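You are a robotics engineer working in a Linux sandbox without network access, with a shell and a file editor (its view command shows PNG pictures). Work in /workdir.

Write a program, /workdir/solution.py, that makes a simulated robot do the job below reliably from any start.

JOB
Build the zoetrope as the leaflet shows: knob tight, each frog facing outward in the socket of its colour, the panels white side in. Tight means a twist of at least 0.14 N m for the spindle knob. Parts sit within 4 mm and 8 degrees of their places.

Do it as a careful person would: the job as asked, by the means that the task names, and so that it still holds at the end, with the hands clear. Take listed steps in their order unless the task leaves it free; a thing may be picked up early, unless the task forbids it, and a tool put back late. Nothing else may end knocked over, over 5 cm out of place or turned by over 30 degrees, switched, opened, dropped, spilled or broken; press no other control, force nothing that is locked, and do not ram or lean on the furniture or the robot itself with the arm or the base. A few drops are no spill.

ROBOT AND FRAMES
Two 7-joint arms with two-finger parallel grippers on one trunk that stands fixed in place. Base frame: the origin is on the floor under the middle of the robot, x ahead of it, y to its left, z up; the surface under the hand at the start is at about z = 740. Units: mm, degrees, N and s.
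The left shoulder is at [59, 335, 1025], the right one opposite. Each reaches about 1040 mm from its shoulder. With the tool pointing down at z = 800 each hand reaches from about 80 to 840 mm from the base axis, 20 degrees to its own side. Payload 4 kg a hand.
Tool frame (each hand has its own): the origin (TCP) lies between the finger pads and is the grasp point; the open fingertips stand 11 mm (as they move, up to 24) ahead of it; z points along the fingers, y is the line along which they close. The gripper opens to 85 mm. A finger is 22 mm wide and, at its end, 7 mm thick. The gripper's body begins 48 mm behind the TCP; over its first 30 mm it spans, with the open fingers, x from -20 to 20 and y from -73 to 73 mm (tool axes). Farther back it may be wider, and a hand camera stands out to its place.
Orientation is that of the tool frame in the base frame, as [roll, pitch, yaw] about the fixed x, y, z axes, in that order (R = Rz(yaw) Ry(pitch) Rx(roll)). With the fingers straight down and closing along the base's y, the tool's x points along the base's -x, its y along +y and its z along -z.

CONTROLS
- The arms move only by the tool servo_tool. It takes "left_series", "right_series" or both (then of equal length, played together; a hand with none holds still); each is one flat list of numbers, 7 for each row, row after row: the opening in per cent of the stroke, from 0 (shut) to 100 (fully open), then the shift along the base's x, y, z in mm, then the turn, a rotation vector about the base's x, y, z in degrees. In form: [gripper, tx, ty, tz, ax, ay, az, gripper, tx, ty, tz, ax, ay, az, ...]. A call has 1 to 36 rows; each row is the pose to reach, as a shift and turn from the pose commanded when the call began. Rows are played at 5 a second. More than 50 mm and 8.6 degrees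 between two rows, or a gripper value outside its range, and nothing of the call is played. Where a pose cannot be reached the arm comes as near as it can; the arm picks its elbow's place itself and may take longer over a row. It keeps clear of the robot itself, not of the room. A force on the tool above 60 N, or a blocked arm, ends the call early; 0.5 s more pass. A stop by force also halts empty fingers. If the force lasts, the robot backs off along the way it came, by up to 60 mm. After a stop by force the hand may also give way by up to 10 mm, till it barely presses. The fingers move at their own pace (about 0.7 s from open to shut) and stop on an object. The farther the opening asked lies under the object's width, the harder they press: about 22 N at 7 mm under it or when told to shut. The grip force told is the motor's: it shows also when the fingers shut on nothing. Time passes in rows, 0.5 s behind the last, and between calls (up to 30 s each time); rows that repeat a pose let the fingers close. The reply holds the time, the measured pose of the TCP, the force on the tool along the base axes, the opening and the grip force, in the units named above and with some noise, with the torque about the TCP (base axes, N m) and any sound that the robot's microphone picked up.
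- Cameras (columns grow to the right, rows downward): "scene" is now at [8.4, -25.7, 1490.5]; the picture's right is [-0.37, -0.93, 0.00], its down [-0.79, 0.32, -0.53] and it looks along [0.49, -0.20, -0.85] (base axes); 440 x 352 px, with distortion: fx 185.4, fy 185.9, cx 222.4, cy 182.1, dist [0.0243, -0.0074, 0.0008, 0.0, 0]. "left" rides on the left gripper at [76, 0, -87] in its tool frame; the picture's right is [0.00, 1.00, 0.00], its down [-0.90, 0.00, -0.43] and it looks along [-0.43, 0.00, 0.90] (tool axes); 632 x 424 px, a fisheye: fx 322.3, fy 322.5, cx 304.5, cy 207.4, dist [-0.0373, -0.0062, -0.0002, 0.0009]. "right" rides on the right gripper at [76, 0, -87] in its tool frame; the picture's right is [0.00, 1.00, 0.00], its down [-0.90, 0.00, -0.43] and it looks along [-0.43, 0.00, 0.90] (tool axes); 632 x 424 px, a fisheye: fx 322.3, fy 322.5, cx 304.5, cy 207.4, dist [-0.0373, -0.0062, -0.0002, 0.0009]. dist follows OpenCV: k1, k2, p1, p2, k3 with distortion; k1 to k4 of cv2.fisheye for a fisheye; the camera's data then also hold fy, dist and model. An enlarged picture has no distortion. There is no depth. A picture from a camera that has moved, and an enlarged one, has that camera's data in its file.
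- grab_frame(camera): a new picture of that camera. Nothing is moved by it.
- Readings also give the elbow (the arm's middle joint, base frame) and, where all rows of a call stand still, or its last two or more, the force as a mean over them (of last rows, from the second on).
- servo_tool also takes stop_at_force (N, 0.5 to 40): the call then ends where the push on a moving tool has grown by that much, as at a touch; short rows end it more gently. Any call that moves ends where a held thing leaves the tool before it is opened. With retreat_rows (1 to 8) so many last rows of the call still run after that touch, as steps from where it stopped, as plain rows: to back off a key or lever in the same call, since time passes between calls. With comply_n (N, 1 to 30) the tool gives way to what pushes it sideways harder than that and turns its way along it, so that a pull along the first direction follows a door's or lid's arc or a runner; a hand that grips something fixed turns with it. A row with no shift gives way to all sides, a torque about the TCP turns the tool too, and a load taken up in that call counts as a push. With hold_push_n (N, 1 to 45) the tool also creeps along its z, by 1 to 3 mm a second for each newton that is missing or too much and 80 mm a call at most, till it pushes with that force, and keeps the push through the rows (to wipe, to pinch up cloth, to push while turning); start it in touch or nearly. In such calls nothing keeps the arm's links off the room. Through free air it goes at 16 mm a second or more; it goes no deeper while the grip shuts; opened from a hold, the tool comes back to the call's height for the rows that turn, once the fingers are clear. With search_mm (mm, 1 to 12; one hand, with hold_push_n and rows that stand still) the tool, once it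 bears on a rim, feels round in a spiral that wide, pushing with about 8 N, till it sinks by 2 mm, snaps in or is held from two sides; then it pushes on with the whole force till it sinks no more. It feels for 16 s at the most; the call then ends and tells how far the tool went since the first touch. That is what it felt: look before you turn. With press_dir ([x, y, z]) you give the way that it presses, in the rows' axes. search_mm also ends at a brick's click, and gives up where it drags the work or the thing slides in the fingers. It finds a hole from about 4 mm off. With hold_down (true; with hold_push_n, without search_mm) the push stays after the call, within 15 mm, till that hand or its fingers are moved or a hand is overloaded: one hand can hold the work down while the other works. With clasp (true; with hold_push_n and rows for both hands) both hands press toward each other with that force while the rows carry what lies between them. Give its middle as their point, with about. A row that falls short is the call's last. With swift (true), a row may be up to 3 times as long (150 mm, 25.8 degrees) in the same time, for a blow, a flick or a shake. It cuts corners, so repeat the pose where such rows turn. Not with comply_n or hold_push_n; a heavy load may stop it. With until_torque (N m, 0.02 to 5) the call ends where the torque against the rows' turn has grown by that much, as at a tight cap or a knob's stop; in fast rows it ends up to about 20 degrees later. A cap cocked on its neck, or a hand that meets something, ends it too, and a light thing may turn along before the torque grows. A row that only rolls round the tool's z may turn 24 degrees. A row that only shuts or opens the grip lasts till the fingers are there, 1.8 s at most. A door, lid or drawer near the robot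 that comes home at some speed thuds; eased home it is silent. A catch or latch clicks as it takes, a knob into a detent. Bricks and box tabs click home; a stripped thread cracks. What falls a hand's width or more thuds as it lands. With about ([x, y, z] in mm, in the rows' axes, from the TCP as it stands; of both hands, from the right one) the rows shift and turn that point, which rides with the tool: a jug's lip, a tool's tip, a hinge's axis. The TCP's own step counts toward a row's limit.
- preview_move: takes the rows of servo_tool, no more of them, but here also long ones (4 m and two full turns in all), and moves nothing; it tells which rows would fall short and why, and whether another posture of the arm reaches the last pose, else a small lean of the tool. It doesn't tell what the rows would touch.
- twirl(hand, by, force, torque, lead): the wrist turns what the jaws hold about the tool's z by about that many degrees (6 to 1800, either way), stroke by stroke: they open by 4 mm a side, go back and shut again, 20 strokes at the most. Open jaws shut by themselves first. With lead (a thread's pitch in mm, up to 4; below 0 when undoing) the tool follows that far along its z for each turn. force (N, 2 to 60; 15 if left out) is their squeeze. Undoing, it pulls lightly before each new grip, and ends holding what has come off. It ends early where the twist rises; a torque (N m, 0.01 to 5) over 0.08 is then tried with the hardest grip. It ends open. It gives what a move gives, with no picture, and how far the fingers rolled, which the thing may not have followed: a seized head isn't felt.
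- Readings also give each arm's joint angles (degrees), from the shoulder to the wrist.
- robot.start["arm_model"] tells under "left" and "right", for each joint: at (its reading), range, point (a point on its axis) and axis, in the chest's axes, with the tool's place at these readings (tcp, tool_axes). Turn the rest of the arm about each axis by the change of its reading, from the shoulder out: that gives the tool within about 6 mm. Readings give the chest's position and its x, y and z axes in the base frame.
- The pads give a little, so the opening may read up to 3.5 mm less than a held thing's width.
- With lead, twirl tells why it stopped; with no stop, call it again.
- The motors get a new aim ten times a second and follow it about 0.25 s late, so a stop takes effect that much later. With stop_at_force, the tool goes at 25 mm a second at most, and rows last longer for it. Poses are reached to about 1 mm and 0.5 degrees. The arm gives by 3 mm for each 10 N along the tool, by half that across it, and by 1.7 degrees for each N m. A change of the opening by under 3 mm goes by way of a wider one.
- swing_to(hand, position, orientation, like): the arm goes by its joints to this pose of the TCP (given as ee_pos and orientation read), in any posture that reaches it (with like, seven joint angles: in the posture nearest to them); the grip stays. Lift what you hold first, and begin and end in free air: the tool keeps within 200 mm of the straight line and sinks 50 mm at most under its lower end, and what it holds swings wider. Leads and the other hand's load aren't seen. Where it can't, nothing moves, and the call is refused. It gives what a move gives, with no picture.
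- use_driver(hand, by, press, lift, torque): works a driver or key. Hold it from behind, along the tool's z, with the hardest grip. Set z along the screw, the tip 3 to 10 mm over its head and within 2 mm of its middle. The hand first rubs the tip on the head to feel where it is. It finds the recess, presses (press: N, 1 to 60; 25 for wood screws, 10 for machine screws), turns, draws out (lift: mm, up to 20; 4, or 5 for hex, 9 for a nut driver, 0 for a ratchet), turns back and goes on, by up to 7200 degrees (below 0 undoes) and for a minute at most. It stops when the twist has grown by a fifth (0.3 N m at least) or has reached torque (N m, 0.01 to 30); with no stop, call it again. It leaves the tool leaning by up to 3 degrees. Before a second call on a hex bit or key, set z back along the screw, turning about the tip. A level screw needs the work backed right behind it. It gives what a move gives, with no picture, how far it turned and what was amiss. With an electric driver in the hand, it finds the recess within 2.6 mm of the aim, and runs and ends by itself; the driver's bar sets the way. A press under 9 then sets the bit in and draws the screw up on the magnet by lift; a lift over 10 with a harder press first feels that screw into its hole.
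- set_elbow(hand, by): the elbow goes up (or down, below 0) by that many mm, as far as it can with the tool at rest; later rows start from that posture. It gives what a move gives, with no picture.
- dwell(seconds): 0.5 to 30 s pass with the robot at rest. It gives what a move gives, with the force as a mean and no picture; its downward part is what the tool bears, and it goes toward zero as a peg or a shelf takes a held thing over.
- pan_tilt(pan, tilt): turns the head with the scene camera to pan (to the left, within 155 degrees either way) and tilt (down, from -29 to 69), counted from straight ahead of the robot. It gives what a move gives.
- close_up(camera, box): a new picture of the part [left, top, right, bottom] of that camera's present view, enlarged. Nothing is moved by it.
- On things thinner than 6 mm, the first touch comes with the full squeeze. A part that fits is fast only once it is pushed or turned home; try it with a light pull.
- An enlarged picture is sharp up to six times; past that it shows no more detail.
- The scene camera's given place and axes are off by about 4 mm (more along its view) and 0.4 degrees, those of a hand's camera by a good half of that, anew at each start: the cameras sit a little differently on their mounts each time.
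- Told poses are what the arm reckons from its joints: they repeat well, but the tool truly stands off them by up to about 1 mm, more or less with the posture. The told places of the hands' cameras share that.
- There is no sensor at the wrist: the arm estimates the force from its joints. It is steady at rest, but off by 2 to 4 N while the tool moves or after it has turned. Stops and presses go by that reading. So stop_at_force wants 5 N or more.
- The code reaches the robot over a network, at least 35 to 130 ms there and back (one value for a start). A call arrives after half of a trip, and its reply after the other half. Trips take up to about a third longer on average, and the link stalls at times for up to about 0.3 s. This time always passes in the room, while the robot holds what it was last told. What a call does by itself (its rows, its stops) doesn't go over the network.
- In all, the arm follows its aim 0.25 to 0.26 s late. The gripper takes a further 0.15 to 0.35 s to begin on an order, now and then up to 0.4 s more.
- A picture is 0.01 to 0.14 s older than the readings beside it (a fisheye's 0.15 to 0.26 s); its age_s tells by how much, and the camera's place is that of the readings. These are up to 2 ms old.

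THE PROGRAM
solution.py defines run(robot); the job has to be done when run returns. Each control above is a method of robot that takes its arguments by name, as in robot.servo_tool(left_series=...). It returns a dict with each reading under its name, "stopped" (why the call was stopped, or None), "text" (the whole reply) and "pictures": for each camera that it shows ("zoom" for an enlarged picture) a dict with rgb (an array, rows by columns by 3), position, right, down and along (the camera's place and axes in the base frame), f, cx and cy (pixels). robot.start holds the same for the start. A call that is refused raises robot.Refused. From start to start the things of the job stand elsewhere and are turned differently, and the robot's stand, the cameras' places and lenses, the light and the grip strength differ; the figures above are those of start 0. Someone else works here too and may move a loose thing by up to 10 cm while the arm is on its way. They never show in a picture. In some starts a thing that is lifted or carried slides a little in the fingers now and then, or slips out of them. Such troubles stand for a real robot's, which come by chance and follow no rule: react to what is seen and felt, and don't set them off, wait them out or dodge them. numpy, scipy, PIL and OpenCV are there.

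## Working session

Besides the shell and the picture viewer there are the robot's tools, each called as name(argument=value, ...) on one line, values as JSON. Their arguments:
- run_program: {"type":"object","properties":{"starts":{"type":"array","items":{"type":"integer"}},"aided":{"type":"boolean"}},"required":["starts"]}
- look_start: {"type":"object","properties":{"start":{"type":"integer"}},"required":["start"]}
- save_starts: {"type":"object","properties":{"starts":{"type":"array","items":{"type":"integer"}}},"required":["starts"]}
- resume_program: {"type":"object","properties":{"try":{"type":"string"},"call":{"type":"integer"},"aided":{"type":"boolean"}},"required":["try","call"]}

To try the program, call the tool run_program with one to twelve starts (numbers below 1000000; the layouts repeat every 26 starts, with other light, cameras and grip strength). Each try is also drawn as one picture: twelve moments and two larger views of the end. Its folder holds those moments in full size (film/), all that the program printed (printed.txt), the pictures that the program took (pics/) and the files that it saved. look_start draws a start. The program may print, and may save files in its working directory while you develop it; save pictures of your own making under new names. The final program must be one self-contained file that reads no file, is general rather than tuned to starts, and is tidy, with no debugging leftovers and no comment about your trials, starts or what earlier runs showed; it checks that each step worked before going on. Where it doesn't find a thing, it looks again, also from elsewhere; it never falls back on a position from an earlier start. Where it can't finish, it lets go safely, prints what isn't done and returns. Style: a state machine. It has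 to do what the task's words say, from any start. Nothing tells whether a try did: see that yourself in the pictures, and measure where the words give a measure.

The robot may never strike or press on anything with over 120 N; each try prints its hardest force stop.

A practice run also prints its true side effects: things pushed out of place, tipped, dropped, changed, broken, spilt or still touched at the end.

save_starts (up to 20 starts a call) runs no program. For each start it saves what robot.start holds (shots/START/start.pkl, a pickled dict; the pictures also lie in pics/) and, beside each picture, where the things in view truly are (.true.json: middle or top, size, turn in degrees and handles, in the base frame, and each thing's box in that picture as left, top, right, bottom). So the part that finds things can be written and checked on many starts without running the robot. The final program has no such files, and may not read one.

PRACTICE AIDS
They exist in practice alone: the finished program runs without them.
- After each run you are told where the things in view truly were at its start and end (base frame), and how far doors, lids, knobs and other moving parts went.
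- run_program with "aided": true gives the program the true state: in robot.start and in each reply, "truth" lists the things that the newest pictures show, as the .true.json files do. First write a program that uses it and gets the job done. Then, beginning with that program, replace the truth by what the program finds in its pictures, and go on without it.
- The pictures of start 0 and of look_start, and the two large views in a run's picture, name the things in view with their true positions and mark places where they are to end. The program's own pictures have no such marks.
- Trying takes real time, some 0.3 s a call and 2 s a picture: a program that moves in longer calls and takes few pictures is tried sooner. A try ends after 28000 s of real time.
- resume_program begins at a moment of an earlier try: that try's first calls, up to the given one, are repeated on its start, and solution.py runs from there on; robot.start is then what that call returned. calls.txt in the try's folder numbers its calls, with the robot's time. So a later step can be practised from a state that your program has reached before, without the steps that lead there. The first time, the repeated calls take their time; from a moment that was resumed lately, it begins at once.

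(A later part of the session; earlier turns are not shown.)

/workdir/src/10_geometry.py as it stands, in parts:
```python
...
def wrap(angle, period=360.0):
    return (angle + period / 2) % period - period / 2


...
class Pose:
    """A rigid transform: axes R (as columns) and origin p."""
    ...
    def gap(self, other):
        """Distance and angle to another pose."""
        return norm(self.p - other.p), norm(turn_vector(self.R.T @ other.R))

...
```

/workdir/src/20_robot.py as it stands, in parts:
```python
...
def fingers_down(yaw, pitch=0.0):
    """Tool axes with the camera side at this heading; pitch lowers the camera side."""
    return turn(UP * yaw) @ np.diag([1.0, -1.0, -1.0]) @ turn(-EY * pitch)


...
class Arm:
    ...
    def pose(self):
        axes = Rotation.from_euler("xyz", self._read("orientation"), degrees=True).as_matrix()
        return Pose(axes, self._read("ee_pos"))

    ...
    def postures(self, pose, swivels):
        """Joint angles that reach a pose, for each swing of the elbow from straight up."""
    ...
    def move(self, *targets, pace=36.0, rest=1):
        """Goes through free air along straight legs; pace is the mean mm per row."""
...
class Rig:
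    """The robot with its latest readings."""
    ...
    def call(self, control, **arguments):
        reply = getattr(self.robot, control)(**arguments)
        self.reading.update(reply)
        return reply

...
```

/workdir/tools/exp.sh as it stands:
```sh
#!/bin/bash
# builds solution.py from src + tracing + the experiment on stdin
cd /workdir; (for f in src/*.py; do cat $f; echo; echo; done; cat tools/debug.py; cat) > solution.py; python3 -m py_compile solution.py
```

View /workdir/pics/a.png

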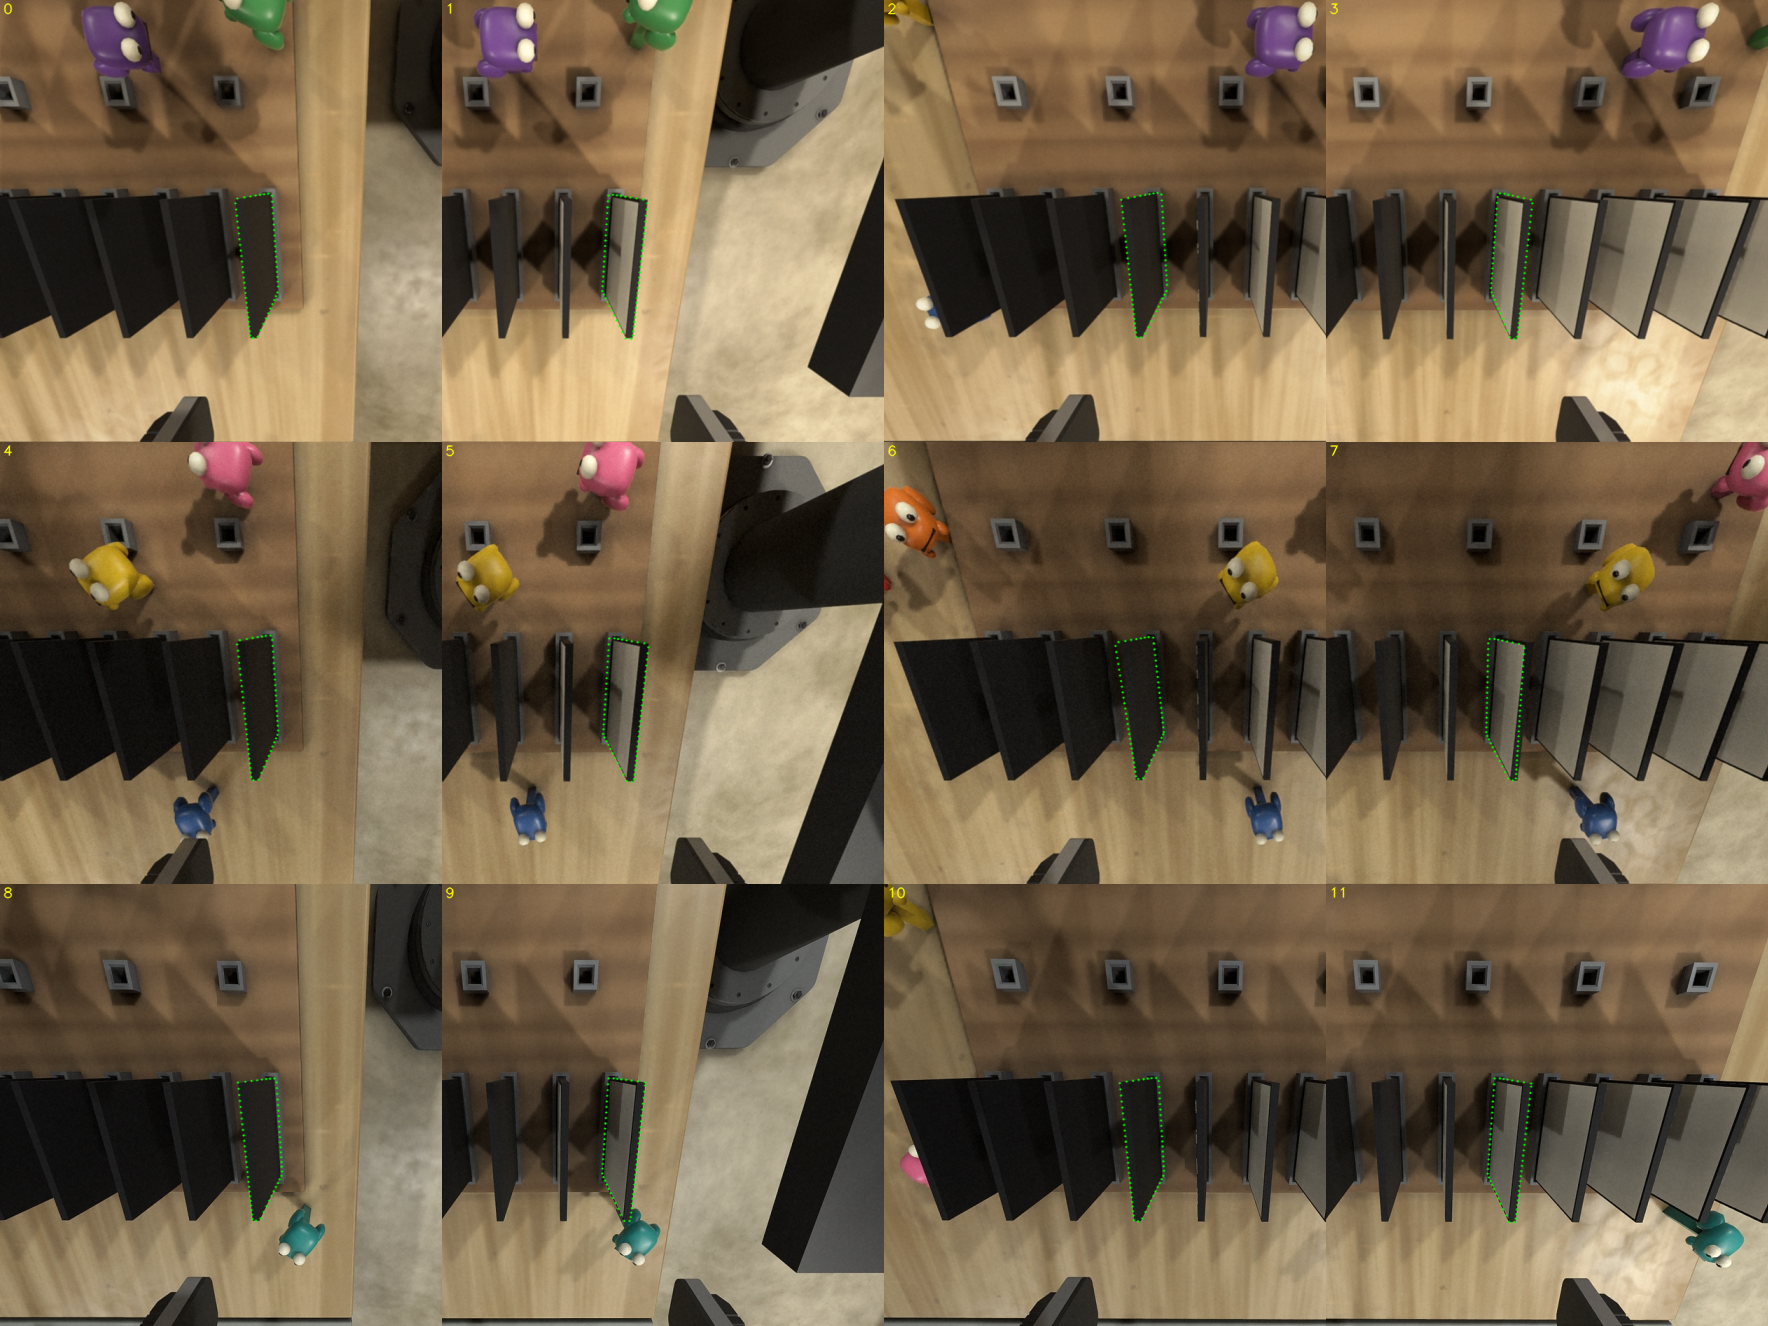

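View /workdir/pics/b.png

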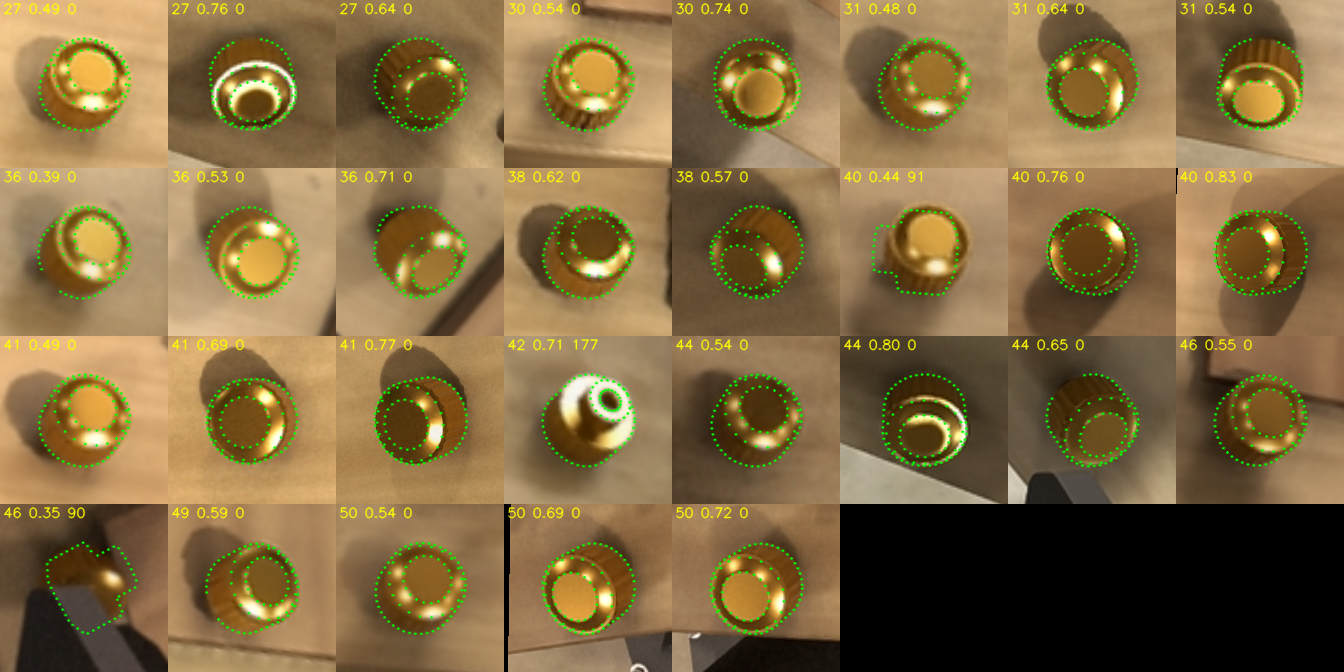

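```bash
cd /workdir
tools/exp.sh <<'E'
def run(robot):
    rig=Rig(robot);L,R=rig.arms['left'],rig.arms['right']
    def pv(a,*rows):
        try:
            r=robot.preview_move(**{a.side+'_series':[float(v) for row in rows for v in [100,*row]]});print({k:v for k,v in r.items() if k!='pictures'})
        except robot.Refused as e: print('REF',e)
    pv(L,[0,100,0,0,0,0],[0,100,-100,0,0,0])
    pv(L,[0,100,0,0,0,0],[600,100,-100,0,0,0],[0,0,0,0,0,0])
    pv(L,[0,0,0,0,0,90],[0,0,0,0,0,170])
    pv(L,[0,0,0,0,0,-90],[0,0,0,0,0,-170])
    pv(L,[*(np.array([200,320,800])-L.pose.p),0,0,0])
    for a in (L,R):
        P=Pose(fingers_down(a.sign*45),[270,a.sign*550,1100]);q=a.postures(P,[0])[0];print(q)
        if abs(q[2])>90: q=wrap(q*[1,-1,1,1,1,1,1]+[180,0,180,0,0,0,0])
        try:
            r=rig.call('swing_to',hand=a.side,position=P.p.tolist(),orientation=Rotation.from_matrix(P.R).as_euler('xyz',degrees=True).tolist(),like=q.tolist());print(r['time'],q,a.joints,a.pose.gap(P))
        except robot.Refused as e: print('REF',e)
    for T in ([600,200,950],[300,200,950],[600,400,950],[260,340,950],[500,-100,950],[270,550,1100]):
        L.move(Pose(fingers_down(0),T));print(T,L.joints,L.postures(L.pose,[0])[0],rig.reading['left_elbow'])
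E
```

```text
(no output)
```

run_program(starts=[16], aided=true)

```text
start 16: the program ran to its end; ended at 36 s after 13 calls; force stops 0; side effects: none; picture: runs/015_start16/film.png
truly, at the start (base frame, mm): zoetrope foot middle [331.0, -235.0, 781.0], turned -165.0 degrees; zoetrope platter middle [356.0, -657.0, 771.0], turned -68.0 degrees; hopping frog middle [461.0, 256.0, 761.0], turned 75.0 degrees; drum panel middle [272.0, 160.0, 801.0], turned -90.0 degrees; hopping frog middle [312.0, -81.0, 767.0], turned 161.0 degrees; drum panel middle [310.0, 160.0, 801.0], turned -90.0 degrees; hopping frog middle [580.0, 208.0, 773.0], turned 32.0 degrees; drum panel middle [348.0, 160.0, 801.0], turned -90.0 degrees; hopping frog middle [256.0, 40.0, 788.0], turned -15.0 degrees; drum panel middle [386.0, 160.0, 801.0], turned -90.0 degrees; hopping frog middle [579.0, 75.0, 779.0], turned 128.0 degrees; drum panel middle [424.0, 160.0, 801.0], turned -90.0 degrees; hopping frog middle [494.0, 38.0, 787.0], turned 61.0 degrees; drum panel middle [462.0, 160.0, 801.0], turned -90.0 degrees; hopping frog middle [511.0, -122.0, 770.0], turned 157.0 degrees; drum panel middle [500.0, 160.0, 801.0], turned -90.0 degrees
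truly, at the end (base frame, mm): zoetrope foot middle [331.0, -235.0, 781.0], turned -165.0 degrees; zoetrope platter middle [356.0, -657.0, 771.0], turned -68.0 degrees; hopping frog middle [461.0, 256.0, 761.0], turned 75.0 degrees; drum panel middle [272.0, 160.0, 801.0], turned -90.0 degrees; hopping frog middle [312.0, -81.0, 767.0], turned 161.0 degrees; drum panel middle [310.0, 160.0, 801.0], turned -90.0 degrees; hopping frog middle [580.0, 208.0, 773.0], turned 32.0 degrees; drum panel middle [348.0, 160.0, 801.0], turned -90.0 degrees; hopping frog middle [256.0, 40.0, 788.0], turned -15.0 degrees; drum panel middle [386.0, 160.0, 801.0], turned -90.0 degrees; hopping frog middle [579.0, 75.0, 779.0], turned 128.0 degrees; drum panel middle [424.0, 160.0, 801.0], turned -90.0 degrees; hopping frog middle [494.0, 38.0, 787.0], turned 61.0 degrees; drum panel middle [462.0, 160.0, 801.0], turned -90.0 degrees; hopping frog middle [511.0, -122.0, 770.0], turned 157.0 degrees; drum panel middle [500.0, 160.0, 801.0], turned -90.0 degrees
', 'centre': [580.0, 208.0, 773.0], 'size': [29.0, 32.0, 65.0], 'yaw': 32.0, 'tilt': 0, 'foot_top_z': [740.0, 805.0]}, {'name': 'drum panel', 'centre': [348.0, 160.0, 801.0], 'size': [76.0, 4.0, 100.0], 'yaw': -90.0, 'tilt': 0, 'foot_top_z': [751.0, 851.0]}, {'name': 'hopping frog', 'centre': [256.0, 40.0, 788.0], 'size': [29.0, 32.0, 75.0], 'yaw': -15.0, 'tilt': 0, 'foot_top_z': [751.0, 826.0]}, {'name': 'drum panel', 'centre': [386.0, 160.0, 801.0], 'size': [76.0, 4.0, 100.0], 'yaw': -90.0, 'tilt': 0, 'foot_top_z': [751.0, 851.0]}, {'name': 'hopping frog', 'centre': [579.0, 75.0, 779.0], 'size': [29.0, 33.0, 79.0], 'yaw': 128.0, 'tilt': 0, 'foot_top_z': [740.0, 819.0]}, {'name': 'drum panel', 'centre': [424.0, 160.0, 801.0],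 'size': [76.0, 4.0, 100.0], 'yaw': -90.0, 'tilt': 0, 'foot_top_z': [751.0, 851.0]}, {'name': 'hopping frog', 'centre': [494.0, 38.0, 787.0], 'size': [29.0, 34.0, 72.0], 'yaw': 61.0, 'tilt': 0, 'foot_top_z': [751.0, 823.0]}, {'name': 'drum panel', 'centre': [462.0, 160.0, 801.0], 'size': [76.0, 4.0, 100.0], 'yaw': -90.0, 'tilt': 0, 'foot_top_z': [751.0, 851.0]}, {'name': 'hopping frog', 'centre': [511.0, -122.0, 770.0], 'size': [29.0, 35.0, 60.0], 'yaw': 157.0, 'tilt': 0, 'foot_top_z': [740.0, 800.0]}, {'name': 'drum panel', 'centre': [500.0, 160.0, 801.0], 'size': [76.0, 4.0, 100.0], 'yaw': -90.0, 'tilt': 0, 'foot_top_z': [751.0, 851.0]}]}
[ 133.7    1.1 -180.    97.7    0.    83.4    1.3]
8.1 [-46.3  -1.1   0.   97.7   0.   83.4   1.3] [-37.8  -1.4   8.5  98.    0.2  83.4   1.4] (0.5477225575051868, 0.09999999999999849)
[ 133.6    1.1 -180.    97.7   -0.    83.4    1.4]
15.9 [-46.4  -1.1   0.   97.7   0.   83.4   1.4] [-54.7  -1.   -7.9  97.5  -0.2  83.3   1.8] (0.5385164807134251, 0.1)
[600, 200, 950] [  5.5  38.7 -15.1  70.2   9.9  72.3 -20.6] [ 13.6  37.6   0.   70.8   0.1  71.7 -13.7] [320.9, 309.9, 1354.1]
[300, 200, 950] [  6.6   3.6 -22.5 123.    1.8  53.7 -30.3] [ 28.4   2.7   0.  123.6   0.   53.7 -28.6] [83.9, 332.8, 1445.1]
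[600, 400, 950] [-13.6  36.9 -11.1  72.9   7.   70.9   2.3] [-7.5 36.2  0.  73.3  0.  70.6  7.2] [303.0, 395.1, 1362.1]
[260, 340, 950] [-17.9  -7.6 -13.  132.8  -2.   54.5   6.5] [ 177.5    7.8 -180.   133.2    0.1   54.4    2.7] [3.9, 317.9, 1442.0]
[500, -100, 950] [ 34.1  48.9 -25.3  53.   18.8  81.3 -54.5] [ 44.2  46.4  -0.   53.8  -0.2  79.6 -44.4] [324.0, 158.0, 1303.9]
[270, 550, 1100] [-37.8  -1.5   8.7  97.9   0.3  83.4  46.4] [133.5   1.3 180.   97.8  -0.   83.4  46.5] [49.1, 328.0, 1445.1]
```

```bash
cd /workdir && sed "s/'truth'.*//" runs/015_start16/printed.txt | head -5 | cut -c1-1500; cat runs/015_start16/calls.txt
```

```text
{'stopped': None, 'text': 'every row is in reach', 'every row is in reach': '', 
{'stopped': None, 'text': 'left hand would fall short: row 2, 3 (row 2: joint 4, 6 at its end (1 is at the shoulder); short by 353.0 mm and 0.0 degrees; another posture of the arm reaches the last pose)', 'left hand would fall short': 'row 2, 3 (row 2: joint 4, 6 at its end (1 is at the shoulder); short by 353.0 mm and 0.0 degrees; another posture of the arm reaches the last pose)', 
{'stopped': None, 'text': 'every row is in reach', 'every row is in reach': '', 
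{'stopped': None, 'text': 'left hand would fall short: row 1, 2 (row 1: joint 6, 7 at its end (1 is at the shoulder); short by 1.0 mm and 13.0 degrees; another posture of the arm reaches the last pose)', 'left hand would fall short': 'row 1, 2 (row 1: joint 6, 7 at its end (1 is at the shoulder); short by 1.0 mm and 13.0 degrees; another posture of the arm reaches the last pose)', 
{'stopped': None, 'text': 'left hand would fall short: row 1 (row 1: joint 4 at its end (1 is at the shoulder); short by 84.0 mm and 0.0 degrees; no clear posture reaches the last pose from here; it does with the tool turned by [-21.0, 21.0, 0.0] degrees about the base axes)', 'left hand would fall short': 'row 1 (row 1: joint 4 at its end (1 is at the shoulder); short by 84.0 mm and 0.0 degrees; no clear posture reaches the last pose from here; it does with the tool turned by [-21.0, 21.0, 0.0] degrees about the base axes)', 
1 0.1 s preview_move
2 0.1 s preview_move
3 0.2 s preview_move
4 0.3 s preview_move
5 0.3 s preview_move
6 8.1 s swing_to
7 15.9 s swing_to
8 19.4 s servo_tool
9 22.0 s servo_tool
10 25.0 s servo_tool
11 27.7 s servo_tool
12 31.3 s servo_tool
13 36.0 s servo_tool
```

```bash
cd /workdir && cut -c1-420 runs/010_start8/printed.txt | tail -32; sed -n '/^def run/,$p' runs/010_start8/solution.py | tail -22
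```

```text
  #30 t84.2 w37 servo r [406.5,-210.6,851.4] [180.0,0.0,90.1] F[-0.5,0.0,-0.2] T0.01 w28.0/30.8 q[-5,28,-33,116,23,41,47] {'stop_at_force': 6} {'stopped': "stopped in row 4 (right hand): the force on the tool changed by as much as was asked; the commanded pose now lies on the row's line,as far along as the tool got",'stopped in row 4 (right hand)': "the force on the tool changed by as much as was asked; the commanded
knob [ 406.4 -210.3  820.9]
  #31 close_up right z1
  #32 t134.4 w95 twirl r [406.8,-210.8,850.4] [179.8,-0.1,-90.1] F[-1.5,-0.3,0.7] T0.09 w41.7/0.0 q[40,26,29,118,-19,40,-89] {'by': 720,'lead': 1.0,'torque': 0.2} {'fingers rolled': 720.0,'strokes': 5}
knob [ 406.7 -211.2  819.9]
  #33 close_up right z2
: [206.8, -213.0, 1401.1]
chest position: [-0.1, -0.1, 1024.7]
chest axes: [[1.0, 0.0, 0.0], [0.0, 1.0, 0.0], [0.0, 0.0, 1.0]]
 None
  #34 t193.7 w167 twirl r [407.1,-210.5,849.3] [179.3,-0.2,-90.6] F[-0.5,-0.4,-0.7] T0.02 w41.7/0.1 q[40,26,28,117,-19,40,-89] {'by': 720,'lead': 1.0,'torque': 0.2} {'fingers rolled': 720.0,'strokes': 6}
knob [ 406.8 -210.9  818.8]
  #35 close_up right z3
: [209.1, -212.1, 1400.0]
chest position: [-0.1, -0.1, 1024.7]
chest axes: [[1.0, 0.0, 0.0], [0.0, 1.0, 0.0], [0.0, 0.0, 1.0]]
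 None
  #36 t253.8 w239 twirl r [407.3,-210.7,848.4] [178.8,-0.5,-90.8] F[-0.3,-0.1,0.5] T0.09 w42.0/0.0 q[40,27,29,117,-19,41,-89] {'by': 720,'lead': 1.0,'torque': 0.2} {'fingers rolled': 720.0,'strokes': 6}
knob [ 406.7 -211.3  817.9]
  #37 close_up right z4
: [211.1, -208.9, 1398.0]
chest position: [-0.1, -0.1, 1024.7]
chest axes: [[1.0, 0.0, 0.0], [0.0, 1.0, 0.0], [0.0, 0.0, 1.0]]
 None
  #38 t283.5 w279 twirl r [407.2,-210.9,848.3] [179.3,-1.4,-140.3] F[1.6,2.0,-1.0] T0.09 w42.0/0.1 q[50,30,43,117,-29,45,-128] {'by': 720,'lead': 1.0,'torque': 0.2} {'stopped': 'the twist at the wrist rose to the torque asked for','fingers rolled': 252.0,'strokes': 4}
knob [ 406.2 -211.3  817.8]
  #39 close_up right z5
: [202.8, -168.9, 1386.3]
chest position: [-0.1, -0.1, 1024.7]
chest axes: [[1.0, 0.0, 0.0], [0.0, 1.0, 0.0], [0.0, 0.0, 1.0]]
 the twist at the wrist rose to the torque asked for
                                                                                                                                                                                                                                                                                                                                                                                                                                    
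    for d in [EX*.25]*5+[-EX*.25]*5+[EY*.25]*4+[0*EX]*2:
        R.shift(d,rest=1)
    for d in [EY*.25]*4+[0*EX]*2:
        R.play([R.pose.shifted(d+UP*4),R.pose.shifted(d),R.pose.shifted(d)])
    G=Pose(fingers_down(90),[581.1,-392.2,751+30.5])
    R.opening=50;R.move(G.shifted(UP*100),G,pace=25)
    R.grip(0,rest=4)
    H=R.pose.inv()@Pose(p=[581.1,-392.2,751])
    T=Pose(p=[407.3,-211,850])@H.inv()
    R.move(G.shifted(UP*100),T,T.shifted(-UP*24),pace=25)
    R.camera.zoom(R.pose([0,0,25]),30)
    print('knob',(R.pose@H).p)
    R.shift(-UP*14,pace=2,stop_at_force=6)
    print('knob',(R.pose@H).p)
    R.camera.zoom(R.pose([0,0,25]),30)
    for i in range(4):
        r=rig.call('twirl',hand='right',by=720,lead=1.0,torque=0.2)
        print('knob',(R.pose@H).p)
        R.camera.zoom(R.pose([0,0,25]),30)
        print(r['text'].split('head pan')[0].split('right_elbow')[1],r['stopped'])
        if r['stopped']: break
    print(' '*2000)
```

```bash
cd /workdir && grep -h -E "search_mm|stop_at_force" runs/013_start8/printed.txt | cut -c1-460 | head -12
```

```text
  #27 t383.5 w69 servo l [472.5,-192.6,851.4] [-179.8,-0.2,106.0] F[-1.0,0.0,1.6] T-0.1 w33.9/29.9 q[59,60,22,45,-20,77,-148] {'stop_at_force': 6} {'stopped': "stopped in row 7 (left hand): the force on the tool changed by as much as was asked; the commanded pose now lies on the row's line,as far along as the tool got",'stopped in row 7 (left hand)': "the force on the tool changed by as much as was asked; the commanded pose now lies on the row's line,as fa
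  #29 t387.4 w80 servo l [471.1,-192.6,841.4] [-179.5,0.1,105.9] F[-1.6,0.2,2.3] T-0.1 w33.9/29.7 q[59,60,22,46,-20,75,-148] {'hold_push_n': 8,'search_mm': 5} {'stopped': 'stopped in row 3 (left hand): it sank and bears again,or is held from two sides; the commanded pose is now the measured one','the left tool went since the first touch': [-1.5,0.2,-9.3],'stopped in row 3 (left hand)': 'it sank and bears again,or is held from two sides; the commanded pose 
  #47 t416.0 w119 servo l [389.2,-148.8,817.9] [179.9,0.2,105.8] F[-0.3,-0.4,-0.3] T0.09 w0.0/25.2 q[66,50,21,75,-19,58,-147] {'stop_at_force': 6} 
  #66 t441.0 w158 servo l [378.7,-108.7,880.5] [-179.7,-0.1,16.0] F[0.7,0.5,0.8] T0.07 w3.9/26.7 q[58,40,7,80,-5,60,-65] {'stop_at_force': 6} {'stopped': "stopped in row 13 (left hand): the force on the tool changed by as much as was asked; the commanded pose now lies on the row's line,as far along as the tool got",'stopped in row 13 (left hand)': "the force on the tool changed by as much as was asked; the commanded pose now lies on the row's line,as far a
  #84 t464.9 w193 servo l [313.7,-160.5,880.9] [-179.8,0.0,61.5] F[0.5,-0.4,1.8] T0.11 w3.9/27.1 q[70,41,14,77,-10,62,-116] {'stop_at_force': 6} {'stopped': "stopped in row 13 (left hand): the force on the tool changed by as much as was asked; the commanded pose now lies on the row's line,as far along as the tool got",'stopped in row 13 (left hand)': "the force on the tool changed by as much as was asked; the commanded pose now lies on the row's line,as fa
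  #115 t520.8 w261 servo l [439.8,-153.0,832.0] [-179.9,-0.1,-118.6] F[-0.4,0.4,0.6] T0.18 w26.3/30.0 q[59,52,17,65,-15,64,76] {'stop_at_force': 6} {'stopped': "stopped in row 11 (left hand): the force on the tool changed by as much as was asked; the commanded pose now lies on the row's line,as far along as the tool got",'stopped in row 11 (left hand)': "the force on the tool changed by as much as was asked; the commanded pose now lies on the row's line,as
```

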